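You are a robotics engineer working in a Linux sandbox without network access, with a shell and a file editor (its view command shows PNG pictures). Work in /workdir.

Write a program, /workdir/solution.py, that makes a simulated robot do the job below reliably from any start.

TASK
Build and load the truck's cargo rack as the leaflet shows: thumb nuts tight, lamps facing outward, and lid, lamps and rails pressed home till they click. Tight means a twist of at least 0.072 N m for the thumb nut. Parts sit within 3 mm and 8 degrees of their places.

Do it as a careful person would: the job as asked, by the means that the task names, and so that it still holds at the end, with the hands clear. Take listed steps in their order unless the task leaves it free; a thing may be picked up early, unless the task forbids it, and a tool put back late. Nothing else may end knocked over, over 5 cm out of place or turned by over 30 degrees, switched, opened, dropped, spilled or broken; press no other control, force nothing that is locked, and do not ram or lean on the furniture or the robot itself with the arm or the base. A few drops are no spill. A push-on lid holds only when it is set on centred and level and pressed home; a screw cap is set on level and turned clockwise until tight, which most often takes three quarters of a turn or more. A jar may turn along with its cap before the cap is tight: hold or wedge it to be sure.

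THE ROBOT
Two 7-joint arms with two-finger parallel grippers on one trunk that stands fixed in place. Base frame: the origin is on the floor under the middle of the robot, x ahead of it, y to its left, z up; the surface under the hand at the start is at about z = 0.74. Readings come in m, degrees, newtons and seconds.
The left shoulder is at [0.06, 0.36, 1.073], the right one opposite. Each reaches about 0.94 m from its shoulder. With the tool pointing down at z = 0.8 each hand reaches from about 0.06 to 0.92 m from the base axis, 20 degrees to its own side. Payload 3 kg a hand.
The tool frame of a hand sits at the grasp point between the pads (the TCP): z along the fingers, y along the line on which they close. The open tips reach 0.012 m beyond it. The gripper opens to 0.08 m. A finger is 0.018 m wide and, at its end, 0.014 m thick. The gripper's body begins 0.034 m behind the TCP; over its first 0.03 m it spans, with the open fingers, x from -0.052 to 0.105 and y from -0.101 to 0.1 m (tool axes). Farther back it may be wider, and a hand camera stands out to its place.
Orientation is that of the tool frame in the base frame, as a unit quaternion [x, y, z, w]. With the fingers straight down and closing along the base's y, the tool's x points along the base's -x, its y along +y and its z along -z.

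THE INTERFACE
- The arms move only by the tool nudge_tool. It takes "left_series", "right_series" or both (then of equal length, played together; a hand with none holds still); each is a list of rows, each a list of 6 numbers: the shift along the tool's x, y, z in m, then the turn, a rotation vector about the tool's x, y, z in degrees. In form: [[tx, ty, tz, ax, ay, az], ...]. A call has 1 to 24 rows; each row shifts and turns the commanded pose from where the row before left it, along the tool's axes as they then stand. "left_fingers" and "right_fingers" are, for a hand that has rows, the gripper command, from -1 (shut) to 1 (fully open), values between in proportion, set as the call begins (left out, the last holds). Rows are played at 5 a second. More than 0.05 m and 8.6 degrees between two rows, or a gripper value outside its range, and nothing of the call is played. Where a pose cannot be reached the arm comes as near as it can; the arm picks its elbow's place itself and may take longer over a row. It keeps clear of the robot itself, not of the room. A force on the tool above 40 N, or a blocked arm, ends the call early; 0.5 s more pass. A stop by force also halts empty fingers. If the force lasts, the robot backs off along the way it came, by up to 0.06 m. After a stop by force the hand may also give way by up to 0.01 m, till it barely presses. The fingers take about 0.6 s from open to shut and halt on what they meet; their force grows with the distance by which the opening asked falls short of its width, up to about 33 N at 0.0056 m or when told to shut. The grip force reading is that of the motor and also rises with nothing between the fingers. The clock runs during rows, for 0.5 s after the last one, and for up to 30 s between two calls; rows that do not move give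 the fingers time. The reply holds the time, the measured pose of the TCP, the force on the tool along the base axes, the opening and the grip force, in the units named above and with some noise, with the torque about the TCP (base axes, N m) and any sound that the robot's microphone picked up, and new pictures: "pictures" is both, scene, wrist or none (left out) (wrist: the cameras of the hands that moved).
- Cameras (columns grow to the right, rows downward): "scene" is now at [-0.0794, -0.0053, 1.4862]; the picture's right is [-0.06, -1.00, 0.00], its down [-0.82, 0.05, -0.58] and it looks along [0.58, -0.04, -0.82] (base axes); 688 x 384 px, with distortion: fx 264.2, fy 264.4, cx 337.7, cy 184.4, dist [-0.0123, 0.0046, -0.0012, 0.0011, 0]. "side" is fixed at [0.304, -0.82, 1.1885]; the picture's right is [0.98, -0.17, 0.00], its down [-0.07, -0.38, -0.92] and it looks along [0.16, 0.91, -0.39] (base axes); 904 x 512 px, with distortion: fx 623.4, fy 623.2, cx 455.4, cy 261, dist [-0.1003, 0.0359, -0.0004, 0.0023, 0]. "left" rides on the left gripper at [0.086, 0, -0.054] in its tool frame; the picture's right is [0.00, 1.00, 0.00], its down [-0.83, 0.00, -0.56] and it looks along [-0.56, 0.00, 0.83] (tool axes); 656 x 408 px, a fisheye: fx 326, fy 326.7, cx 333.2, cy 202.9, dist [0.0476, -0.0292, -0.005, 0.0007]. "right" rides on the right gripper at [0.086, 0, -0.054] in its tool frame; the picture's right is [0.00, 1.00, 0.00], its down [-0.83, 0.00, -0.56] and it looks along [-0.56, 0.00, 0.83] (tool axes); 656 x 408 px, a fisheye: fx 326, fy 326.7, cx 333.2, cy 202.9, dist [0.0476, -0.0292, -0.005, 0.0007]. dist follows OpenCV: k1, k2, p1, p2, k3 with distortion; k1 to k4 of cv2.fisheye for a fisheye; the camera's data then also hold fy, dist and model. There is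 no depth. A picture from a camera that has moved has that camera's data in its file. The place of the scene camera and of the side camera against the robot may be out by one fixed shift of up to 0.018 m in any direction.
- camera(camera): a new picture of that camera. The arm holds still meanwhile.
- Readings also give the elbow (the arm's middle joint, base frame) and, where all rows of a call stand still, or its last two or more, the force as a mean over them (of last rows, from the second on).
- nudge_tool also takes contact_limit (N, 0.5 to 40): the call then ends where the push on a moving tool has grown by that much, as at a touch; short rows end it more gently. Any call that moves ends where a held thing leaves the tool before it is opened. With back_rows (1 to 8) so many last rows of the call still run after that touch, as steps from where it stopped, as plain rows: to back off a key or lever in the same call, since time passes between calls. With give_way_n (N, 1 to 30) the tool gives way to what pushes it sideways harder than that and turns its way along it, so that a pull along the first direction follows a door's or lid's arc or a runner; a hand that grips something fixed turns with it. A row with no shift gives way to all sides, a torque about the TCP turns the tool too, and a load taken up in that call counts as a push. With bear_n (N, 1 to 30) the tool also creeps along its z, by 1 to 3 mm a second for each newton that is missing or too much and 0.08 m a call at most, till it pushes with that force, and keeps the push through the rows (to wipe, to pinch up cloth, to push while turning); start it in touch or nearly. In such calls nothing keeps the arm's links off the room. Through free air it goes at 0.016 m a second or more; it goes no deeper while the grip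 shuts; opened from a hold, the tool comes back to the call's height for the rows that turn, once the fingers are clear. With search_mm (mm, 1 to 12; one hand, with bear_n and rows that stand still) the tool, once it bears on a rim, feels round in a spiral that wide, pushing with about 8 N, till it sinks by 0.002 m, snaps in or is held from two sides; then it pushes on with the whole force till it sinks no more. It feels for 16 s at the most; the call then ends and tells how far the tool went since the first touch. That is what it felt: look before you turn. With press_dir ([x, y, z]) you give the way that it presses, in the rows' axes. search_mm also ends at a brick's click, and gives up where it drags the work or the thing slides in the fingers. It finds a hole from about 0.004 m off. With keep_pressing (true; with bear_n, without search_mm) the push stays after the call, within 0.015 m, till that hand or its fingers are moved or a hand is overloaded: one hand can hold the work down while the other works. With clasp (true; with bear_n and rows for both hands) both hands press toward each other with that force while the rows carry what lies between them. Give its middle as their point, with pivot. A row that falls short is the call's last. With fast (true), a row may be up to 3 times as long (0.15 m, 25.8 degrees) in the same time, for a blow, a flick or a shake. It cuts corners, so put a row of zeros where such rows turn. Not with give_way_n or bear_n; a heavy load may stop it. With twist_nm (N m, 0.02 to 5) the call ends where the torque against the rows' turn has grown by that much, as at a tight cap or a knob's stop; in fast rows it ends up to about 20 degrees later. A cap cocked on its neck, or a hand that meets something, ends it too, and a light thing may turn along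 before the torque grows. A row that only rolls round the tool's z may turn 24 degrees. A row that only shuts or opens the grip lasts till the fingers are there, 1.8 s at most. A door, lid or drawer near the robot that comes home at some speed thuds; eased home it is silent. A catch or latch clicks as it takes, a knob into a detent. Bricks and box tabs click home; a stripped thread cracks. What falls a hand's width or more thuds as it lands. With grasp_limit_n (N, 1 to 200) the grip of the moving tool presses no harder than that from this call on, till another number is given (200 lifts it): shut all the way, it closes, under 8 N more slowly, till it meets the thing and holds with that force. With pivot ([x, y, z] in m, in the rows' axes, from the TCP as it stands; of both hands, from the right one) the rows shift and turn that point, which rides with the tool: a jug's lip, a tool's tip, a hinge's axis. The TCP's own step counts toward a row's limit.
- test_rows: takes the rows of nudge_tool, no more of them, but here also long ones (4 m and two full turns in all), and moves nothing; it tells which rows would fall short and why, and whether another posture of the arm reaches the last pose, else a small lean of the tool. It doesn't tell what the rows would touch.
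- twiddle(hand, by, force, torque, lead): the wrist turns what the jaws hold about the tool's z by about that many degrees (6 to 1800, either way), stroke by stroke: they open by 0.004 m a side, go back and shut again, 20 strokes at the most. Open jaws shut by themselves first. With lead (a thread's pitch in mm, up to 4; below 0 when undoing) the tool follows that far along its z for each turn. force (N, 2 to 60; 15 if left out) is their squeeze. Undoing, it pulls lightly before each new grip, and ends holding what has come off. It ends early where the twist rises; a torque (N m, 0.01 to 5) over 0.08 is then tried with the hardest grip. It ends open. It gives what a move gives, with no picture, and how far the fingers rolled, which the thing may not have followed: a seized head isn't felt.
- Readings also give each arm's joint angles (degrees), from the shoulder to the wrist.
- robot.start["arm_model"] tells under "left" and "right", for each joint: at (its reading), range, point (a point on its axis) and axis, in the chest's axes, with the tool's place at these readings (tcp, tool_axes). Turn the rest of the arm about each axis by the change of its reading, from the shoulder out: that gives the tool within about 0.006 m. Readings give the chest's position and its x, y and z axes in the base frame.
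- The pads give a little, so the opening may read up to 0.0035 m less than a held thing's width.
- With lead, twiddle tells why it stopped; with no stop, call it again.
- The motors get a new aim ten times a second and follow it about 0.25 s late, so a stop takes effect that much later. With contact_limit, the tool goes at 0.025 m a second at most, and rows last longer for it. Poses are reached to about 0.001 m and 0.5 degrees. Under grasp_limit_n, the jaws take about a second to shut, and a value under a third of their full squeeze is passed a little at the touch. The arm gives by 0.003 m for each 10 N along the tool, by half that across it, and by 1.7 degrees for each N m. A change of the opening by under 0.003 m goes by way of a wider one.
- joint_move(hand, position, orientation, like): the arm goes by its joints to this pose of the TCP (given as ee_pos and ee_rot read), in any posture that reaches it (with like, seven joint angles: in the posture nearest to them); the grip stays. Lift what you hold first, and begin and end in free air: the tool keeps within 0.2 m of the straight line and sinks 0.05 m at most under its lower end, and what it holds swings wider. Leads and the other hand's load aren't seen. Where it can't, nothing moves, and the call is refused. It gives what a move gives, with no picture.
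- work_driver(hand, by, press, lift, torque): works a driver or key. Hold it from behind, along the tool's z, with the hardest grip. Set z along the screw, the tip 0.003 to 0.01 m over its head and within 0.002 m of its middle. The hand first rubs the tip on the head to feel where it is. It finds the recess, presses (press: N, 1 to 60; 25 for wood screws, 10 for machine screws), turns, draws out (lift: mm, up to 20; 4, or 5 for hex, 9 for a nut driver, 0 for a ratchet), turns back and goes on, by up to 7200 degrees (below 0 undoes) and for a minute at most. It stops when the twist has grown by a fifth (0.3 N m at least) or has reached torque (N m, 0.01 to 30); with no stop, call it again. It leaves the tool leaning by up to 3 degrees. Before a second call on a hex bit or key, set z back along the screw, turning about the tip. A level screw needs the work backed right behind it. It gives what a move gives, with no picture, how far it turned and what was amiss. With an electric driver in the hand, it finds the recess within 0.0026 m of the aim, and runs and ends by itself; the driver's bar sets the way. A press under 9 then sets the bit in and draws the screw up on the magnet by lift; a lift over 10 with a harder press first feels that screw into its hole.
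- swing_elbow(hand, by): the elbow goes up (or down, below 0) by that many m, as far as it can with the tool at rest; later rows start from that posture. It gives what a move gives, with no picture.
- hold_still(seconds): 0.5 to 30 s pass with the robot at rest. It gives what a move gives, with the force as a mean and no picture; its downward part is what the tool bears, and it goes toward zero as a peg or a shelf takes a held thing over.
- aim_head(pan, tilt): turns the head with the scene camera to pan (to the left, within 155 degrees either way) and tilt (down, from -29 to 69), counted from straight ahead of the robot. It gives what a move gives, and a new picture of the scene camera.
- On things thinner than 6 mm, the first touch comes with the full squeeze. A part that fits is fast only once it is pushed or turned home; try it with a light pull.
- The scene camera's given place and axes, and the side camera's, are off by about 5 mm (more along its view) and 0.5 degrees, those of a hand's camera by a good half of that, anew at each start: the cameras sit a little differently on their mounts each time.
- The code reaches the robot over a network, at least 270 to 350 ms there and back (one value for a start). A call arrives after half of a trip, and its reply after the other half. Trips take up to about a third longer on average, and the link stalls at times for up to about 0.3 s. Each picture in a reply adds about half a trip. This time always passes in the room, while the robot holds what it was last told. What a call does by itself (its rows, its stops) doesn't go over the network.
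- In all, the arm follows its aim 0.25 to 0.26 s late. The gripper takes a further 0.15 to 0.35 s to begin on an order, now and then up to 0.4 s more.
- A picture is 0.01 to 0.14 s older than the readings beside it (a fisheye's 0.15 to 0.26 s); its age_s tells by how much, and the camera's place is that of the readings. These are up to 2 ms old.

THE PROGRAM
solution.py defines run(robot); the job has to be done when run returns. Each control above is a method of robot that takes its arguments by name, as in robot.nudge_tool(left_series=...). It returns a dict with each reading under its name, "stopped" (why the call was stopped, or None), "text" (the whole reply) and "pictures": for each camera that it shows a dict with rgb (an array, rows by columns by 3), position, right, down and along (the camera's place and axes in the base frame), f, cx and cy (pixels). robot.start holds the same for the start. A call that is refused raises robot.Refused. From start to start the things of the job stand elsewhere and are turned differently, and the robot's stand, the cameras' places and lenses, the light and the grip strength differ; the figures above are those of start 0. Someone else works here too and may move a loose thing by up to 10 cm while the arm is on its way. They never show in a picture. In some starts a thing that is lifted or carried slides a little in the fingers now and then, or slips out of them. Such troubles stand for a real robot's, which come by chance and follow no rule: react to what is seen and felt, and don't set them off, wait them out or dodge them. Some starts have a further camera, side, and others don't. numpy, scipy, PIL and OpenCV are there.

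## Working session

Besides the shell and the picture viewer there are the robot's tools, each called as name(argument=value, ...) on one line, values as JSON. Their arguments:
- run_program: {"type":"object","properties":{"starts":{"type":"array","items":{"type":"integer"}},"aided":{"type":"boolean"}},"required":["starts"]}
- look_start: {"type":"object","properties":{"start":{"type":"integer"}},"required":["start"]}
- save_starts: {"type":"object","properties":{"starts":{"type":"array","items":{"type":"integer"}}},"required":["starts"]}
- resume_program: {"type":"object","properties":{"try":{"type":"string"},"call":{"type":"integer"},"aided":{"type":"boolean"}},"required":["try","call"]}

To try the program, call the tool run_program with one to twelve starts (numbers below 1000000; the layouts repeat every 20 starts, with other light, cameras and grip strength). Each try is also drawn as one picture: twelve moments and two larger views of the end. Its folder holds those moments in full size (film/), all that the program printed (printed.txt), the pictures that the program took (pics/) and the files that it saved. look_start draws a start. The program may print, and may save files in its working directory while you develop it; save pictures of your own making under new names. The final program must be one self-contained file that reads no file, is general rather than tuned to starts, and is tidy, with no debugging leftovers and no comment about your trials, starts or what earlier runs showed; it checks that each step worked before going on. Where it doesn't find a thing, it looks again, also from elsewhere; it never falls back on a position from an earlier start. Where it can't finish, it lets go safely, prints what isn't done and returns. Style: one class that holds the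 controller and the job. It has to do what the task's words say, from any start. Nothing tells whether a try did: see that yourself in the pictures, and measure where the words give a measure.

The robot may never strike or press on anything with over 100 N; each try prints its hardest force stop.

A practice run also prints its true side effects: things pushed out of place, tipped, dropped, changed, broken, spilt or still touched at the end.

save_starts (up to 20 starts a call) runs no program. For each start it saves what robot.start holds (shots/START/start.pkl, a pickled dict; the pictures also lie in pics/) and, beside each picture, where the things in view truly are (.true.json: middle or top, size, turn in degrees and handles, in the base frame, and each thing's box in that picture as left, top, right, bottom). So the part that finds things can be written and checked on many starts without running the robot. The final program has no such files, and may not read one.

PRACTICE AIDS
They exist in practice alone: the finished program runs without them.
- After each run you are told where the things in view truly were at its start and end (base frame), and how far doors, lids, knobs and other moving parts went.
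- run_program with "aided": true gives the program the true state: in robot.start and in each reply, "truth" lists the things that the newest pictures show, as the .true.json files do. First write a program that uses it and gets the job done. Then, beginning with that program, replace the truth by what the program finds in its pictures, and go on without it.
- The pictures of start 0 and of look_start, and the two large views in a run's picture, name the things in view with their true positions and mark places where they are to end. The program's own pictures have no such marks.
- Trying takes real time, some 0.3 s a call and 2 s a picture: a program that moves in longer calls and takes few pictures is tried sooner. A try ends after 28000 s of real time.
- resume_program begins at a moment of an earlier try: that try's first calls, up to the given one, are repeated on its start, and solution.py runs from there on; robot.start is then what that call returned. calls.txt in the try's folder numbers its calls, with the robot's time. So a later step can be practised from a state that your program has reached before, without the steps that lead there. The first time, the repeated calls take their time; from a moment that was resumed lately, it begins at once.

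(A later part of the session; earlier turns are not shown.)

```bash
cd /workdir/dev; cat p2.py p3.py
```

```text
# ---------------------------------------------------------------- pictures

def features(colour):
    """Two measures of hue that shadows leave alone, and the brightness."""
    log = np.log(np.maximum(colour, 0.03))
    return np.stack([log[..., 0] - log[..., 1], log[..., 2] - log[..., 1], log.mean(-1)], -1)


def unlike(seen, expected):
    """From 0 for the same features to 1 for quite different ones."""
    off = (seen - expected) ** 2
    slack = 0.06 + 0.22 * norm(expected[..., :2], axis=-1)
    far = (off[..., 0] + off[..., 1]) / slack ** 2 + off[..., 2] / 0.25 ** 2
    return far / (far + 3)


def table_colour(rgb, hand):
    """The colour that the table has, or would have, at each pixel."""
    small = rgb[::4, ::4]
    hue = features(small)
    wooden = (abs(hue[..., 0] - 0.19) < 0.16) & (abs(hue[..., 1] + 0.3) < 0.2) & (hue[..., 2] > 3.7)
    if wooden.mean() > 0.03:
        hand.wood = np.median(small[wooden], 0)
    hue = features(small / hand.wood)
    wooden = ((norm(hue[..., :2], axis=-1) < 0.08) & (abs(hue[..., 2]) < 0.7)).astype(np.float32)
    light, weight = (cv2.GaussianBlur(a, (0, 0), 9) for a in (wooden * hue[..., 2], wooden))
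    return np.exp(cv2.resize(light / (weight + 0.02), rgb.shape[1::-1]))[..., None] * hand.wood


def view_of(reply, hand):
    """A hand camera's picture in multiples of the table's colour, with the tool's pose."""
    picture = reply['pictures'][hand.name]
    tool = frame(reply[hand.name + '_ee_pos'])
    axes = np.array([picture[k] for k in ('right', 'down', 'along')]).T
    tool[:3, :3] = Rotation.from_matrix(axes).as_matrix() @ MOUNT[:3, :3].T
    rgb = cv2.GaussianBlur(picture['rgb'].astype(np.float32) + 4, (0, 0), 0.7)
    return Bag(hand=hand, tool=tool, image=rgb / table_colour(rgb, hand), dist=picture['dist'],
               focal=np.array([picture['f'], picture['fy']]), centre=np.array([picture['cx'], picture['cy']]),
               fingers=[Bag(model=model, pose=np.eye(4), hand=hand)
                        for model in hand_models(reply[hand.name + '_gripper_width'])])


def eye_pose(view):
    return view.tool @ view.hand.camera.pose


def seen_pose(view, thing):
    """A thing's pose in the camera's frame. The pose of a held thing counts from the tool."""
    return inv(view.hand.camera.pose if thing.hand is view.hand else eye_pose(view)) @ thing.pose


def pixels(view, points):
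    r = np.hypot(points[..., 0], points[..., 1]) + 1e-12
    t = np.arctan2(r, points[..., 2])
    bend = np.polyval([*view.dist[::-1], 1], t * t)
    return points[..., :2] * (t * bend / r)[..., None] * view.focal + view.centre


def in_picture(view, uv, rim=4):
    rows, columns = view.image.shape[:2]
    return ((uv > rim) & (uv < [columns - rim, rows - rim])).all(-1) & (norm(uv - view.centre, axis=-1) < 330)


def sample(image, uv):
    uv = uv.astype(np.float32)
    return cv2.remap(image, uv[..., 0], uv[..., 1], cv2.INTER_LINEAR, borderMode=cv2.BORDER_REPLICATE)


def cast(model, eye, rays):
    """The first face that each unit ray from the eye meets, and how far off (infinite for none)."""
    face, depth = np.zeros(len(rays), int), np.full(len(rays), np.inf)
    front = np.flatnonzero(((eye - model.tris[:, 0]) * model.normals).sum(1) > 1e-6)
    tris = model.tris[front] - eye
    corners = unit(tris)
    middle = unit(corners.sum(1))
    cone = (corners * middle[:, None]).sum(2).min(1) - 1e-6
    t, r = np.nonzero(middle.astype(np.float32) @ rays.T.astype(np.float32) > cone[:, None].astype(np.float32))
    weights = np.einsum('nij,ni->nj', inv(tris)[t], rays[r])
    inside = weights.min(1) > -1e-9
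    t, r, far = t[inside], r[inside], 1 / weights[inside].sum(1)
    order = np.argsort(-far)
    face[r[order]], depth[r[order]] = front[t[order]], far[order]
    return face, depth


def trace(view, things, rays, behind=None):
    """The colour and the distance of what each ray of the camera should meet."""
    colour, depth = np.ones((len(rays), 3), np.float32), np.full(len(rays), np.inf)
    if behind:
        colour, depth = behind[0].copy(), behind[1].copy()
    up = eye_pose(view)[2, :3]
    for thing in things:
        pose, model = seen_pose(view, thing), thing.model
        middle = apply(pose, model.middle)
        near = np.flatnonzero((rays @ middle) ** 2 > middle @ middle - model.radius ** 2)
        if len(near):
            face, far = cast(model, inv(pose)[:3, 3], rays[near] @ pose[:3, :3])
            first = far < depth[near]
            face, near = face[first], near[first]
            shade = 0.72 + 0.28 * np.maximum(model.normals[face] @ (up @ pose[:3, :3]), -0.3)
            colour[near], depth[near] = COLOURS[model.paint[face]] * shade[:, None], far[first]
    return colour, depth


def outline(model, eye, step):
    """Points along a model's contours and creases, and the directions of these lines."""
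    a, b, left, right = model.edges.transpose(1, 0, 2)
    front = [((eye - a) * normal).sum(1) > 0 for normal in (left, right)]
    use = np.flatnonzero((front[0] != front[1]) | (front[0] & model.crease))
    along = unit(a - b)[use]
    run = np.cumsum(norm(a - b, axis=1)[use])
    marks = np.arange(step / 2, run[-1], max(step, run[-1] / 1500))
    k = np.searchsorted(run, marks)
    return b[use][k] + along[k] * (run[k] - marks)[:, None], along[k]


def find_edges(image, uv, normal, change, reach):
    """How far along each normal the expected change of colour lies, and how strong it is."""
    s = np.arange(-reach - 1.5, reach + 1.51, 0.5)
    line = (sample(image, uv[:, None] + s[None, :, None] * normal[:, None]) * unit(change)[:, None]).sum(2)
    slope = line[:, 2:] - line[:, :-2]
    s, before, here, after = s[2:-2], slope[:, :-2], slope[:, 1:-1], slope[:, 2:]
    merit = np.where((here >= before) & (here > after), here, 0) * np.exp(-(s / reach) ** 2)
    k = np.arange(len(uv)), merit.argmax(1)
    fine = np.clip(0.25 * (before[k] - after[k]) / (before[k] - 2 * here[k] + after[k] - 1e-9), -0.25, 0.25)
    return s[k[1]] + fine, np.where(merit[k] > 0, here[k], 0)


def match(view, thing, scene, reach):
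    """Compares a thing's edges with a picture: their shifts, and how poses would change them."""
    pose = seen_pose(view, thing)
    pixel = 1 / view.focal[0]
    points, along = outline(thing.model, inv(pose)[:3, 3], 2.5 * pixel * norm(apply(pose, thing.model.middle)))
    seen = apply(pose, points)
    across = np.cross(unit(seen), along @ pose[:3, :3].T)
    keep = in_picture(view, pixels(view, seen)) & (norm(across, axis=1) > 0.25)
    points, seen, across = points[keep], seen[keep], unit(across[keep])
    rays = np.concatenate([unit(unit(seen) + k * pixel * across) for k in (-0.8, 0, 0.8)])
    others = [t for t in [*view.fingers, *scene] if t is not thing]
    colour, depth = trace(view, [thing, *others], rays)
    colour, depth = colour.reshape(3, -1, 3), depth.reshape(3, -1)
    change = colour[2] - colour[0]
    keep = (depth[1] > norm(seen, axis=1) - 0.8 * MM) & (norm(change, axis=1) > 0.1)
    if keep.sum() < 4:
        return None
    points, seen, across, change = points[keep], seen[keep], across[keep], change[keep]
    uv = pixels(view, seen)
    motion = np.stack([pixels(view, seen + 1e-5 * axis) - uv for axis in np.eye(3)], 1) / 1e-5
    tangent = np.einsum('ni,nij->nj', np.cross(across, unit(seen)), motion)
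    normal = unit(tangent[:, ::-1] * [1, -1])
    normal *= np.sign(np.einsum('ni,nij,nj->n', across, motion, normal))[:, None]
    shift, strength = find_edges(view.image, uv, normal, change, reach)
    slope = np.einsum('nij,nj->ni', motion, normal)
    own = slope @ pose[:3, :3]
    contrast = norm(change, axis=1)
    worth = np.minimum(contrast / 0.5, 1)
    found = np.minimum(strength / (0.04 + 0.12 * contrast), 1) ** 2 / (1 + (shift / (0.4 * reach)) ** 2)
    return Bag(shift=shift, worth=worth, weight=worth * found,
               by_thing=np.c_[own, np.cross(points, own)], by_camera=-np.c_[slope, np.cross(seen, slope)])


def fit(pairs, free, scene, reaches):
    """Moves the free things and cameras, each within its spread, till the edges of all pairs
    (view, thing) agree with the pictures. Returns the share of the edges that were found."""
    starts = [item.pose for item, _ in free]
    stiff = 1 / np.concatenate([limits for _, limits in free]) ** 2
    for reach in reaches:
        matrix = np.diag(stiff)
        pull = -stiff * np.concatenate([untwist(inv(s) @ item.pose) for s, (item, _) in zip(starts, free)])
        found, sought = 0, 1e-6
        for view, thing in pairs:
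            m = match(view, thing, scene, reach)
            if m:
                slopes = np.hstack([m.by_thing * (item is thing) + m.by_camera * (item is view.hand.camera)
                                    for item, _ in free])
                matrix += slopes.T @ (slopes * m.weight[:, None])
                pull += slopes.T @ (m.weight * m.shift)
                found, sought = found + m.weight.sum(), sought + m.worth.sum()
        for (item, _), step in zip(free, np.linalg.solve(matrix, pull).reshape(-1, 6)):
            item.pose = item.pose @ twist(step)
    return found / sought


# ---------------------------------------------------------------- finding things

CELL = 0.003
TABLE = np.stack(np.meshgrid(np.arange(0.15, 0.93, CELL), np.arange(-0.54, 0.6, CELL), [0], indexing='ij'), -1)[:, :, 0]


def best_views(views, thing, count):
    """The nearest views that show a thing well inside the picture and clear of the fingers."""
    def distance(view):
        middle = apply(seen_pose(view, thing), thing.model.middle)
        uv = pixels(view, middle)
        plain = in_picture(view, uv, 25) and (uv[1] < 265 or abs(uv[0] - view.centre[0]) < 80)
        return norm(middle) + (0 if plain else 1)
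    return [view for view in sorted(views, key=distance)[:count] if distance(view) < 1]


def patch(view, thing, scene):
    """What a picture shows round a thing, and what the rest of the scene would show there."""
    middle = apply(seen_pose(view, thing), thing.model.middle)
    half = (thing.model.radius + 5 * MM) / norm(middle)
    marks = np.linspace(-half, half, int(np.clip(2 * half * view.focal[0], 16, 40 + 500 * thing.model.radius)))
    right = unit(np.cross([0, 1, 0], middle))
    rays = unit(unit(middle) + marks[:, None] * right + marks[:, None, None] * np.cross(unit(middle), right))
    uv = pixels(view, rays)
    blur = max(0.6, 0.9 / ((marks[1] - marks[0]) * view.focal[0]))
    rest = trace(view, [t for t in [*view.fingers, *scene] if t is not thing], rays.reshape(-1, 3))
    return Bag(view=view, rays=rays, seen=features(sample(view.image, uv)), rest=rest, blur=blur,
               valid=in_picture(view, uv))


def merit(patches, thing):
    """How much better the pictures are explained with a thing than without it, up to 1."""
    gain, stake = 0, 1e-6
    for p in patches:
        colour, depth = trace(p.view, [thing], p.rays.reshape(-1, 3), p.rest)
        near = cv2.dilate((depth < p.rest[1]).reshape(p.valid.shape).astype(np.uint8), np.ones((7, 7))) * p.valid
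        with_it, without = (unlike(p.seen, features(cv2.GaussianBlur(c.reshape(p.rays.shape), (0, 0), p.blur)))
                            for c in (colour, p.rest[0]))
        gain += ((without - with_it) * near).sum()
        stake += ((np.maximum(without, with_it) + 0.05) * near).sum()
    return gain / stake


def over_table(view, height, steep=0.6):
    """Which cells of a plane over the table a picture shows, their rays and their distances."""
    eye = eye_pose(view)
    seen = apply(inv(eye), TABLE + [0, 0, height])
    far = norm(seen, axis=-1)
    shown = in_picture(view, pixels(view, seen)) & (eye[2, 3] - height > steep * far)
    return shown, unit(seen[shown]), far[shown]


def evidence(views, scene, paint, height):
    """For each cell of that plane, how much better a paint explains the pictures than the scene does."""
    total, count = np.zeros((2, *TABLE.shape[:2]), np.float32)
    wanted = features(0.9 * np.array(PAINTS[paint]))
    for view in views:
        shown, rays, far = over_table(view, height)
        colour, depth = trace(view, [*view.fingers, *scene], rays)
        column, row = np.rint(pixels(view, rays)).astype(int).T
        seen = features(view.image[row, column])
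        free = depth > far - 5 * MM
        total[shown] += (unlike(seen, features(colour)) - unlike(seen, wanted)) * free
        count[shown] += free
    return total / (count + 0.3)


def peaks(field, length, width):
    """Places and headings where an oblong of that size stands out from all four of its sides, best first."""
    radius = np.hypot(length, width) / 2
    marks = np.arange(-int(radius / CELL) - 5, int(radius / CELL) + 6) * CELL
    yaws = np.arange(0, 180, min(30, 6 * MM / radius / DEG))
    scores = []
    for yaw in yaws * DEG:
        u = marks[:, None] * np.cos(yaw) + marks * np.sin(yaw)
        v = marks * np.cos(yaw) - marks[:, None] * np.sin(yaw)
        within = abs(u) < length / 2, abs(v) < width / 2
        shapes = [within[0] & within[1]]
        shapes += [within[1] & (abs(s * u - length / 2 - 9 * MM) < 4 * MM) for s in (-1, 1)]
        shapes += [within[0] & (abs(s * v - width / 2 - 9 * MM) < 4 * MM) for s in (-1, 1)]
        inside, *sides = (cv2.filter2D(field, -1, (k / k.sum()).astype(np.float32)) for k in shapes)
        scores.append(np.minimum(2 * inside, inside - np.max(sides, 0)))
    score, turn = np.max(scores, 0), np.argmax(scores, 0)
    top = np.argwhere((score == ndimage.maximum_filter(score, 9)) & (score > 0.05))
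    return sorted(((score[i, j], TABLE[i, j], yaws[turn[i, j]]) for i, j in top), key=lambda peak: -peak[0])


def settle(thing, starts, views, scene, limits, reach):
    """Fits a thing from several poses and keeps the best. Returns how well it agrees, up to 1."""
    thing.pose = starts[0]
    middle = apply(thing.pose, thing.model.middle)
    scene = [t for t in scene if norm(apply(t.pose, t.model.middle) - middle) < t.model.radius + thing.model.radius + 0.05]
    patches = [patch(view, thing, scene) for view in views]
    for reaches, keep in (((reach, reach, 0.6 * reach), 3), ((0.6 * reach, 3, 2, 2), 1)):
        results = []
        for start in starts:
            thing.pose = start
            share = fit([(view, thing) for view in views], [(thing, limits)], scene, reaches)
            results.append(((share + merit(patches, thing)) / 2, thing.pose))
        scores, starts = zip(*sorted(results, key=lambda result: -result[0])[:keep])
    thing.pose = starts[0]
    return scores[0]


def discover(kind, count, views, scene, table):
    """Up to so many things of a kind that the scene doesn't hold yet."""
    size = np.ptp(kind.model.corners, axis=0)
    level = table + kind.levels[0] * MM
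    found = []
    for score, at, yaw in peaks(evidence(views, scene, kind.paint, level + 0.7 * size[2]), *size[:2])[:count + 7]:
        turns = np.arange(0, kind.period or 1, 45 if kind.model.radius < 0.04 else 180)
        starts = [frame(at + [0, 0, level], yaw + turn) for turn in turns]
        thing = Bag(kind=kind, model=kind.model, pose=starts[0], hand=None)
        thing.merit = settle(thing, starts, best_views(views, thing, 4), scene + found,
                             spread((5, 5, 1), (0, 0, 15)), 6 + 40 * kind.model.radius)
        thing.score = score
        if thing.merit > 0.2:
            found.append(thing)
        if sum(thing.merit > 0.9 for thing in found) == count:
            break
    return sorted(found, key=lambda thing: -thing.merit)


def leaflets(views, table):
    """Points on the leaflets, which lean back from a line where white meets the table."""
    white, wood, count = np.zeros((3, *TABLE.shape[:2]))
    for view in views:
        shown, rays, far = over_table(view, table, 0.5)
        column, row = np.rint(pixels(view, rays)).astype(int).T
        hue = features(view.image[row, column])
        free = trace(view, view.fingers, rays)[1] > far
        white[shown] += free & (hue[:, 1] - hue[:, 0] > 0.15) & (hue[:, 2] > -0.05)
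        wood[shown] += free & (norm(hue[:, :2], axis=1) < 0.12)
        count[shown] += free
    foot = (np.roll(white > 0.7 * count, -2, 0) & np.roll(wood > 0.6 * count, 2, 0)).astype(np.uint8)
    lines = cv2.HoughLinesP(foot, 1, DEG, 30, minLineLength=int(0.15 / CELL), maxLineGap=int(0.06 / CELL))
    points = [np.zeros((0, 3))]
    for line in [] if lines is None else lines[:, 0]:
        a, b = sorted((TABLE[line[1], line[0]], TABLE[line[3], line[2]]), key=lambda end: end[1])
        along = unit(b - a)
        if along[1] > 0.6:
            slope = np.cross(along, [0, 0, 0.5]) + [0, 0, 0.87]
            s, t = np.meshgrid(np.arange(-0.01, norm(b - a) + 0.015, 0.01), np.arange(0, 0.33, 0.01))
            points.append(a + [0, 0, table] + s.reshape(-1, 1) * along + t.reshape(-1, 1) * slope)
    return np.unique(np.round(np.concatenate(points) / 0.006), axis=0) * 0.006
```

```bash
cd /workdir/dev; cat p4.py p5.py; cat wrap.py x1.py mk.sh dv.py
```

```text
# ---------------------------------------------------------------- grips and room for the hand

DOWN = frame(pitch=180)
ALL_ROUND = range(0, 180, 30)


def grips(width, at, yaws=(0,), cost=0.0):
    """Ways to hold a part: the tool's pose in the part's frame, closing along y turned by a yaw."""
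    return [Bag(pose=frame(np.add(at, [0, 0, 2 * bool(lean)]) * MM, yaw + half) @ DOWN @ frame(pitch=lean),
                width=width * MM, cost=cost + abs(lean) / 5)
            for yaw in yaws for half in (0, 180) for lean in (0, -15, 15, -30, 30)]


def kind(name, model, paint, period, ways=(), entry=0, levels=(0,), click=False):
    """period: the turn that leaves it the same (0: round); entry: how far it goes into its place;
    levels: how high over the table it may stand, in a holder or without."""
    return Bag(name=name, model=model, paint=paint, period=period, grips=ways, entry=entry * MM,
               levels=levels, click=click)


KINDS = {k.name: k for k in [
    kind('deck', DECK, 'grey', 360),
    kind('sand ladder', LADDER, 'orange', 180, grips(30, (0, 0, 8.5)), 23, (10,)),
    kind('thumb nut', NUT, 'brass', 0, grips(21.8, (0, 0, 16), ALL_ROUND), 13),
    *[kind(paint + ' can', model, paint, 360, grips(16.6, (-2, 0, 39)) + grips(34.2, (0, 0, 37), (90,), 1), 10)
      for paint, model in CANS.items()],
    kind('cool box', BOX, 'teal', 180, grips(33.3, (0, 0, 25)), 5.6),
    kind('lid', LID, 'white', 180, grips(36.2, (0, 0, 20.5)), 7.8, click=True),
    kind('gas bottle', BOTTLE, 'yellow', 0, grips(25.2, (0, 0, 30), ALL_ROUND), 8),
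    kind('extinguisher', EXTINGUISHER, 'red', 360, grips(13.8, (0, 0, 31), ALL_ROUND), 11.4),
    kind('rail', RAIL, 'black', 180, [way for x in (0, -13, 13) for way in grips(6, (x, 0, 40), cost=abs(x) / 10)],
         9.5, (5,), True),
    kind('lamp', LAMP, 'black', 360, grips(13.8, (0, 0, 28), (90,)), 9.5, (0, 6), True),
    kind('tool chest', CHEST, 'tan', 180, grips(22.3, (0, 0, 21), (90,)) + grips(44, (0, 0, 21.5), cost=1), 5.7)]}

# The leaflet's steps: what goes where on the deck (x, y, height over the table).
STEPS = [
    *[('sand ladder', (-14, 33, z)) for z in (22, 27)],
    *[('thumb nut', (*at, 32)) for at in STUDS],
    *[(paint + ' can', (*at, TOP)) for paint, at in CAN_PLACES.items()],
    ('cool box', (*BOX_PLACE, TOP)),
    ('lid', (*BOX_PLACE, TOP + 21.9)),
    ('tool chest', (*CHEST_PLACE, TOP)),
    ('extinguisher', (*EXTINGUISHER_PLACE, TOP)),
    ('gas bottle', (*BOTTLE_PLACE, TOP)),
    *[('lamp', (*at, TOP)) for at in LAMP_PLACES],
    *[('rail', (*at, TOP)) for at in RAIL_PLACES]]


def surface(thing):
    """Points on a thing as seen from above."""
    corners = apply(thing.pose, thing.model.corners)
    low, high = corners.min(0), corners.max(0)
    eye = (low + high) / 2 + [0, 0, 3]
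    grid = np.mgrid[low[0]:high[0]:4 * MM, low[1]:high[1]:4 * MM, low[2]:low[2] + 1].reshape(3, -1).T
    rays = unit(grid - eye)
    depth = cast(thing.model, apply(inv(thing.pose), eye), rays @ thing.pose[:3, :3])[1]
    met = np.isfinite(depth)
    return np.r_[corners, eye + rays[met] * depth[met, None]]


def hand_boxes(width, opening):
    """Boxes round the hand, as lowest and highest corners in the tool frame."""
    near, far = width / MM / 2, opening / MM / 2
    boxes = [[(-32, -101, -100), (32, 101, -34)], [(-52, -22, -90), (0, 22, -48)],
             [(0, -22, -95), (106, 22, -44)], [(-55, -55, -330), (55, 55, -100)]]
    for thick, low, high in ((15, -7, 12), (19, -14, -7), (23, -21, -14), (27, -34, -21)):
        boxes += [[(-9, near, low), (9, far + thick, high)], [(-9, -far - thick, low), (9, -near, high)]]
    return np.array(boxes) * MM


def clearance(tool, boxes, points):
    local = apply(inv(tool), points)
    local = local[(abs(local[:, :2]) < 0.13).all(1) & (local[:, 2] < 0.04), None]
    gaps = np.maximum(np.maximum(boxes[:, 0] - local, local - boxes[:, 1]), 0)
    return np.sqrt((gaps ** 2).sum(2).min(initial=0.02 ** 2))


def lowest(tool, boxes):
    return tool[2, 3] + (boxes * tool[2, :3]).min(1).sum(1).min()


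def tool_yaw(hand, tool):
    """The tool's heading, counted the way round that the wrist can turn, and the wrist's room to its stops."""
    out = tool[:3, 3] - 0.21 * tool[:3, 2] - hand.shoulder
    middle = np.arctan2(out[1], out[0]) / DEG - 45 * hand.side
    off = (np.arctan2(-tool[0, 1], tool[1, 1]) / DEG - middle + 180) % 360 - 180
    return middle + off, 164 - abs(off)


def stretch(hand, tool):
    """How far the wrist is from the shoulder."""
    out = tool[:3, 3] - 0.21 * tool[:3, 2] - hand.shoulder
    level = out * [1, 1, 0]
    return norm(out - 0.088 * unit(level - (level @ tool[:3, 2]) * tool[:3, 2]))


def between(hand, start, goal, marks):
    """Poses along a straight way, with the wrist turning the way round that it can."""
    a, b = (tool_yaw(hand, pose)[0] for pose in (start, goal))
    lean = frame(yaw=-a)[:3, :3] @ start[:3, :3]
    change = Rotation.from_matrix(lean.T @ frame(yaw=-b)[:3, :3] @ goal[:3, :3]).as_rotvec()
    poses = [frame(start[:3, 3] + (goal[:3, 3] - start[:3, 3]) * s, a + (b - a) * s) for s in marks]
    for pose, s in zip(poses, marks):
        pose[:3, :3] = pose[:3, :3] @ lean @ Rotation.from_rotvec(change * s).as_matrix()
    return poses


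def rows_of(poses):
    return [(untwist(inv(a) @ b) / [1, 1, 1, DEG, DEG, DEG]).tolist() for a, b in zip(poses, poses[1:])]


# ---------------------------------------------------------------- the job

STILL = [[0.0] * 6]
TRAVEL = 0.115


class RackBuilder:
    def __init__(self, robot):
        self.robot = robot
        self.reading = dict(robot.start)
        self.hands = [Bag(name=name, side=side, shoulder=np.array([0.06, 0.36 * side, 1.073]), parked=False,
                          camera=Bag(pose=MOUNT), wood=np.array([130, 110, 85], np.float32))
                      for name, side in (('left', 1), ('right', -1))]
        self.table = 0.74
        self.deck = None
        self.scene = []
        self.views = []
        self.boards = np.zeros((0, 3))

    # ------------------------------------------------------------ moving

    def tool(self, hand):
        pose = frame(self.reading[hand.name + '_ee_pos'])
        pose[:3, :3] = Rotation.from_quat(self.reading[hand.name + '_ee_rot']).as_matrix()
        return pose

    def width(self, hand):
        return self.reading[hand.name + '_gripper_width']

    def nudge(self, hand, rows, opening=None, **options):
        if opening is not None:
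            options[hand.name + '_fingers'] = float(np.clip(opening / 0.04 - 1, -1, 1))
        reply = self.robot.nudge_tool(**{hand.name + '_series': rows}, **options)
        self.reading.update(reply)
        return reply

    def eased(self, hand, start, goal, count=2):
        steps = np.array(rows_of(between(hand, start, goal, np.linspace(0, 1, 11))))
        way, turn = norm(steps[:, :3], axis=1).sum(), norm(steps[:, 3:], axis=1).sum()
        count = int(np.clip(max(2 + way / 0.045, 2 + turn / 13, count), 2, 22))
        return rows_of(between(hand, start, goal, (1 - np.cos(np.linspace(0, np.pi, count + 1))) / 2))

    def move(self, hand, *goals, opening=None, look=False):
        """Goes through the goals in straight lines; with look, returns a view from the last one."""
        calls = [[]]
        for start, goal in zip([self.tool(hand), *goals], goals):
            rows = self.eased(hand, start, goal)
            if len(calls[-1]) + len(rows) > 22:
                calls.append([])
            calls[-1] += rows
        hand.parked = False
        for rows in calls:
            last = look and rows is calls[-1]
            long = (abs(np.array(rows)).max(0) > [0.028] * 3 + [4.9] * 3).any()
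            reply = self.nudge(hand, rows + STILL * 2 * last, opening, fast=bool(long), pictures='wrist' if last else 'none')
            if reply['stopped']:
                raise RuntimeError('a move was stopped: %s' % reply['stopped'])
        return view_of(reply, hand) if look else None

    def feel(self, hand, goal, limit):
        """Goes slowly and straight to the goal, till the hand meets that force."""
        start = self.tool(hand)
        count = int(np.clip(norm(goal[:3, 3] - start[:3, 3]) / 0.005, 1, 23)) + 1
        return self.nudge(hand, rows_of(between(hand, start, goal, np.linspace(0, 1, count + 1))), contact_limit=limit)

    def aloft(self, tool):
        return raised(tool, max(0, self.table + TRAVEL - tool[2, 3]))

    def park(self, hand):
        if not hand.parked:
            self.travel(hand, frame((0.36, 0.48 * hand.side, 1.0)) @ DOWN)
            hand.parked = True

    def travel(self, hand, goal, **options):
        """Goes up, over the things and clear of the leaflets, and down to the goal."""
        here = self.tool(hand)
        start, end = self.aloft(here), self.aloft(goal)
        boxes = hand_boxes(0, 0.08)
        routes = [[start, end]] + [[start, frame((-back, 0, 0)) @ start, frame((-back, 0, 0)) @ end, end]
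                                   for back in (0.06, 0.12)]
        route = max(routes, key=lambda route: min(
            clearance(pose, boxes, self.boards) for a, b in zip(route, route[1:])
            for pose in between(hand, a, b, np.linspace(0.1, 0.9, 9))))
        stops = [here, *route, goal]
        return self.move(hand, *([b for a, b in zip(stops, stops[1:]) if not np.allclose(a, b, atol=1e-3)] or [goal]), **options)

    # ------------------------------------------------------------ looking

    def survey(self):
        """Pictures of the whole table from both hands, taken from above the leaflets."""
        views = []
        for x, y in ((0.52, 0.115), (0.68, 0.115), (0.36, 0.115), (0.36, -0.115), (0.52, -0.115), (0.68, -0.115)):
            ways = [(hand, self.tool(hand), frame((x, y + 0.215 * hand.side, 1.04)) @ DOWN @ frame(pitch=15 if x < 0.6 else 10))
                    for hand in self.hands]
            count = max(len(self.eased(*way)) for way in ways) + 2
            series = {way[0].name + '_series': self.eased(*way, count) + STILL * 2 for way in ways}
            reply = self.robot.nudge_tool(**series, fast=True, pictures='wrist')
            self.reading.update(reply)
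            views += [view_of(reply, hand) for hand in self.hands]
        for hand in self.hands:
            hand.parked = False
        return views

    def calibrate(self):
        """Finds how each camera sits on its hand, from the pads and the deck, and the table's height."""
        pairs = []
        for hand in self.hands:
            own = [view for view in self.views if view.hand is hand]
            mean = Bag(**{**vars(own[0]), 'image': np.mean([view.image for view in own], 0)})
            pairs.append((mean, mean.fingers[0]))
            results = []
            for shift in np.mgrid[-3:4:6, -5:6:5, -6:7:6].reshape(3, -1).T:
                hand.camera.pose = MOUNT @ frame(shift * MM)
                results.append((fit(pairs[-1:], [(hand.camera, spread(4, 0))], [], (12, 8, 5, 3, 2)), hand.camera.pose))
            hand.camera.pose = max(results, key=lambda result: result[0])[1]
        self.deck = discover(KINDS['deck'], 1, self.views, [], self.table)[0]
        fit(pairs * 3 + [(view, self.deck) for view in self.views],
            [(self.deck, spread((10, 10, 3), (0, 0, 5)))] + [(hand.camera, spread(4, 0.4)) for hand in self.hands],
            [], (8, 6, 4, 3, 2, 2))
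        self.table = self.deck.pose[2, 3]
        self.scene = [self.deck]

    def level(self, part):
        height = min(part.kind.levels, key=lambda z: abs(self.table + z * MM - part.pose[2, 3]))
        part.pose = raised(part.pose, self.table + height * MM - part.pose[2, 3])

    # ------------------------------------------------------------ planning

    def goal(self, at):
        return self.deck.pose @ frame(np.array(at) * MM)

    def effort(self, hand, tool, boxes, points):
        """What speaks against a pose of a hand; infinite where it won't do."""
        yaw, room = tool_yaw(hand, tool)
        reach = stretch(hand, tool)
        if room < 12 or reach > 0.712 or lowest(tool, boxes) < self.table + MM:
            return np.inf
        gap = clearance(tool, boxes, points) / MM
        return (max(0, 10 - gap) ** 2 / 10 + 30 * (gap < 0.3) + max(0, reach - 0.66) * 100
                + ((164 - room) / 120) ** 2 + max(0, -tool[1, 3] * hand.side) * 5)

    def plan(self, part, at):
        """The best hand, grip and way round to bring a part to its place."""
        points = np.concatenate([self.boards] + [surface(t) for t in self.scene if t is not part])
        turns = np.arange(0, 360, part.kind.period or 30)
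        options = []
        for hand in self.hands:
            for grip in part.kind.grips:
                pick = self.effort(hand, part.pose @ grip.pose, hand_boxes(grip.width, grip.width + 10 * MM), points)
                if pick + grip.cost < min([o.cost for o in options], default=np.inf):
                    boxes = hand_boxes(grip.width, grip.width + 4 * MM)
                    options += [Bag(hand=hand, grip=grip, turn=turn, cost=pick + grip.cost + hand.parked * 0.5
                                    + self.effort(hand, self.goal(at) @ frame(yaw=turn) @ grip.pose, boxes, points))
                                for turn in turns]
        return min(options, key=lambda option: option.cost)

    # ------------------------------------------------------------ handling

    def pick(self, part, way):
        hand, grip = way.hand, way.grip
        for other in self.hands:
            if other is not hand:
                self.park(other)
        view = self.travel(hand, self.aloft(part.pose @ grip.pose), opening=grip.width + 10 * MM, look=True)
        before = part.pose
        q = settle(part, [part.pose], [view], self.scene, spread((3, 3, 0), (0, 0, 8 * bool(part.kind.period))), 8)
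        note('look', q, untwist(inv(before) @ part.pose) / spread(1, 1))
        tool = part.pose @ grip.pose
        top = apply(part.pose, part.model.corners)[:, 2].max()
        self.move(hand, raised(tool, top + 0.02 - tool[2, 3]))
        reply = self.feel(hand, tool, 3)
        self.nudge(hand, STILL * 2, 0)
        note('grip', reply['stopped'], self.width(hand) - grip.width, untwist(inv(tool) @ self.tool(hand)) / spread(1, 1))
        part.pose, part.hand = inv(grip.pose), hand
        part.pose = frame((0, 0, (self.tool(hand)[2, 3] - tool[2, 3]))) @ part.pose

    def place(self, part, way, at):
        hand = way.hand
        entry = part.kind.entry - (at[2] - 22) * MM * (part.kind.name == 'sand ladder')
        seat = lambda: self.goal(at) @ frame(yaw=way.turn) @ inv(part.pose)
        view = self.travel(hand, raised(seat(), entry + 0.01), look=True)
        before = self.deck.pose, part.pose
        q = fit([(view, self.deck)], [(self.deck, spread((2, 2, 0.1), (0.02, 0.02, 1)))], self.scene, (6, 4, 3, 2, 2))
        note('deck', q, untwist(inv(before[0]) @ self.deck.pose) / spread(1, 1))
        q = settle(part, [part.pose], [view], self.scene, spread((1, 1, 0.05), (0.1, 0.1, 1 * bool(part.kind.period))), 6)
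        note('held', q, untwist(part.pose @ inv(before[1])) / spread(1, 1))
        self.move(hand, raised(seat(), entry + 0.003))
        reply = self.feel(hand, raised(seat(), -0.003), 5)
        note('feel', untwist(inv(seat()) @ self.tool(hand)) / spread(1, 1))
        press = dict(press_dir=(-self.tool(hand)[2, :3]).tolist())
        if part.kind.name == 'thumb nut':
            for k in range(3):
                reply = self.robot.twiddle(hand=hand.name, by=1800, torque=0.1, lead=1.0)
                self.reading.update(reply)
                note('twiddle', untwist(inv(seat()) @ self.tool(hand)) / spread(1, 1))
                if reply['stopped']:
                    break
        else:
            if self.tool(hand)[2, 3] - seat()[2, 3] > entry - 0.003:
                self.nudge(hand, STILL * 2, bear_n=8, search_mm=4, **press)
                note('search', untwist(inv(seat()) @ self.tool(hand)) / spread(1, 1))
            if part.kind.click:
                self.nudge(hand, STILL * 8, bear_n=20, **press)
                note('press', untwist(inv(seat()) @ self.tool(hand)) / spread(1, 1))
            self.nudge(hand, STILL * 2, way.grip.width + 4 * MM)
        part.pose, part.hand, part.done = self.goal(at) @ frame(yaw=way.turn), None, True
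        view = self.move(hand, self.aloft(self.tool(hand)), look=True)
        before = part.pose
        q = settle(part, [part.pose], [view], self.scene, spread((0.3, 0.3, 3), (0.1, 0.1, 2)), 6)
        note('check', q, untwist(inv(before) @ part.pose) / spread(1, 1))
        part.pose = before

    def build(self, steps=STEPS):
        self.views = self.survey()
        self.calibrate()
        self.boards = leaflets(self.views, self.table)
        for name, sort in list(KINDS.items())[1:]:
            count = sum(step[0] == name for step in STEPS)
            for part in discover(sort, count, self.views, self.scene, self.table)[:count]:
                self.level(part)
                part.done = False
                self.scene.append(part)
        for name, at in steps:
            part, way = min(((part, self.plan(part, at)) for part in self.scene if part.kind.name == name and not part.done),
                            key=lambda choice: choice[1].cost)
            note('PART', name, way.hand.name, way.cost, part.pose[:3, 3], untwist(inv(DOWN) @ way.grip.pose)[3:] / DEG)
            self.pick(part, way)
            self.place(part, way, at)
        for hand in self.hands:
            self.park(hand)


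def run(robot):
    RackBuilder(robot).build()


# ======== dev wrapper
import pickle, time, traceback, os
LOG = []; LINES = []; JOB = [None]; T0 = time.time()
def fmt(a):
    if isinstance(a, (float, np.floating)): return '%.4g' % a
    if isinstance(a, np.ndarray): return '[' + ' '.join('%.3g' % x if abs(x) > 0.095 or x == 0 else '%.2f' % x for x in a.ravel()) + ']'
    return str(a)
def note(*a):
    LINES.append('      ## ' + ' '.join(fmt(x) for x in a)); open('trace.txt', 'a').write(LINES[-1] + '\n')
def state():
    j = JOB[0]
    return dict(mounts={h.name: h.camera.pose for h in j.hands}, table=j.table,
                scene=[(t.kind.name, t.pose, t.hand.name if t.hand else None) for t in j.scene])
class Spy:
    def __init__(s, robot): s.r = robot; s.start = robot.start; s.Refused = robot.Refused; s.n = 0; s.f = open('log.pkl', 'wb')
    def __getattr__(s, name):
        def call(**kw):
            st = state(); s.n += 1
            o = getattr(s.r, name)(**kw)
            hs = [h for h in ('left', 'right') if h + '_series' in kw or kw.get('hand') == h]; h = hs[0] if hs else 'left'
            known = set(s.start) | {'stopped', 'left_mean force', 'right_mean force'}
            extra = [l for l in o['text'].split('\n') if l.split(':')[0] not in known]
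            opt = {k: (len(v) if 'series' in k else np.round(v, 2).tolist() if not isinstance(v, (str, bool)) else v) for k, v in kw.items() if v is not False and not (k == 'pictures' and v == 'none')}
            line = '%d t%.0f/%.0f %s %s' % (s.n, o.get('time', 0), time.time() - T0, name[:5], ' '.join('%s=%s' % (k.replace('_series', '').replace('left_', '').replace('right_', '')[:7], v) for k, v in opt.items()))
            if h + '_ee_pos' in o:
                line += ' -> %s F%s M%s w%.1f q3,7=%s' % (np.round(np.array(o[h + '_ee_pos']) * 1000, 1).tolist(), o.get(h + '_mean force', o[h + '_ft_force']), o[h + '_moment'], o[h + '_gripper_width'] * 1000, [round(o[h + '_joint angles'][k]) for k in (2, 6)])
            open('trace.txt', 'a').write(line.replace(', ', ',') + (' | ' + ' | '.join(extra) if extra else '') + '\n')
            pics = {c: {**p, 'rgb': cv2.imencode('.png', p['rgb'])[1]} for c, p in o['pictures'].items()}
            pickle.dump((s.n, name, kw, {**o, 'pictures': pics}, st), s.f); s.f.flush()
            return o
        return call
def run(robot):
    spy = Spy(robot); job = JOB[0] = RackBuilder(spy)
    try:
        DEV(job, robot)
    except Exception:
        print(traceback.format_exc()[-700:])
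    pickle.dump((spy.n + 1, 'end', {}, {'pictures': {}}, state()), spy.f); spy.f.close()
def DEV(job, robot):
    x = round(robot.start['left_ee_pos'][0], 2)
    print(os.getcwd(), os.cpu_count())
    job.build({0.62: STEPS[:4], 0.67: STEPS[4:9], 0.5: STEPS[9:14], 0.52: STEPS[16:]}[x])
#!/bin/bash
# mk.sh [devfile]: build solution.py; with a dev file, add the logging wrapper
cd /workdir/dev
if [ -n "$1" ]; then cat p1.py p2.py p3.py p4.py p5.py wrap.py $1 > ../solution.py; else cat p1.py p2.py p3.py p4.py p5.py > ../solution.py; fi
python3 -m py_compile ../solution.py && wc -l ../solution.py
"""dev helpers"""
import pickle,glob,sys,time
for f in ('p1','p2','p3','p4','p5'):
    try: exec(open('/workdir/dev/%s.py'%f).read())
    except FileNotFoundError: pass
from geo import save,sheet,label,gam
np.set_printoptions(precision=2,suppress=True,linewidth=200)
def mkhand(n): return Bag(name=n,camera=Bag(pose=MOUNT.copy()),wood=np.array([130,110,85.],np.float32))
def load(s,tags=('survey',)):
    f=glob.glob('/workdir/runs/00[67]_start%d/log.pkl'%s)[0]
    log,truth=pickle.load(open(f,'rb')); H={h:mkhand(h) for h in('left','right')}; V=[]
    for t,o in log:
        for h,p in o['pictures'].items():
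            if t in tags:
                v=view_of(o,H[h]); v.rgb=p['rgb']; v.tag=t; v.o=o; V.append(v)
    return H,V,truth
STARTS=[0,1,2,3,105,106,108,112,113,115,117,119]
def overlay(v,things,centre=None,half=None,size=400,g=0.75,scene=(),step=None):
    C=eye_pose(v); P=[]
    for t in things:
        G=seen_pose(v,t); X,_=outline(t.model,inv(G)[:3,3],step or (half/22 if half else 0.002)); c=apply(G,X)
        P.append(c[trace(v,[*things,*scene],unit(c))[1]>norm(c,axis=1)-0.0008])
    c=np.concatenate(P) if P else np.zeros((0,3))
    if half is None:
        k=size/656; im=cv2.resize(gam(v.rgb,g),None,fx=k,fy=k,interpolation=cv2.INTER_CUBIC); uv=(pixels(v,c)+.5)*k-.5
    else:
        o=apply(seen_pose(v,things[0]),things[0].model.middle) if centre is None else apply(inv(C),centre)
        a=unit(o); up=C[2,:3]; r=unit(np.cross(a,up)); d=np.cross(a,r)
        s=(np.arange(size)-size/2+.5)*2*half/size
        m=pixels(v,o+s[None,:,None]*r+s[:,None,None]*d).astype(np.float32)
        im=gam(cv2.remap(v.rgb,m[...,0],m[...,1],cv2.INTER_CUBIC),g)
        q=c*(norm(o)/(c@a))[:,None]; uv=np.c_[q@r,q@d]*size/2/half+size/2-.5
    for u in uv:
        if np.all(abs(u)<5000): cv2.circle(im,(int(u[0]*16),int(u[1]*16)),10,(0,255,0),-1,cv2.LINE_AA,4)
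    return im

MODELS={'cargo rack deck':DECK,'sand ladder':LADDER,'red jerry can':CANS['red'],'green jerry can':CANS['green'],'blue jerry can':CANS['blue'],'model cool box':BOX,'model gas bottle':BOTTLE,'model fire extinguisher':EXTINGUISHER,'model tool chest':CHEST,'thumb nut':NUT,'cool box lid':LID,'model spot lamp':LAMP}
def from_truth(t): return Bag(name=t['name'],model=MODELS[t['name']],pose=frame((*t['centre'][:2],t['foot_top_z'][0]),t['yaw']),hand=None)
```

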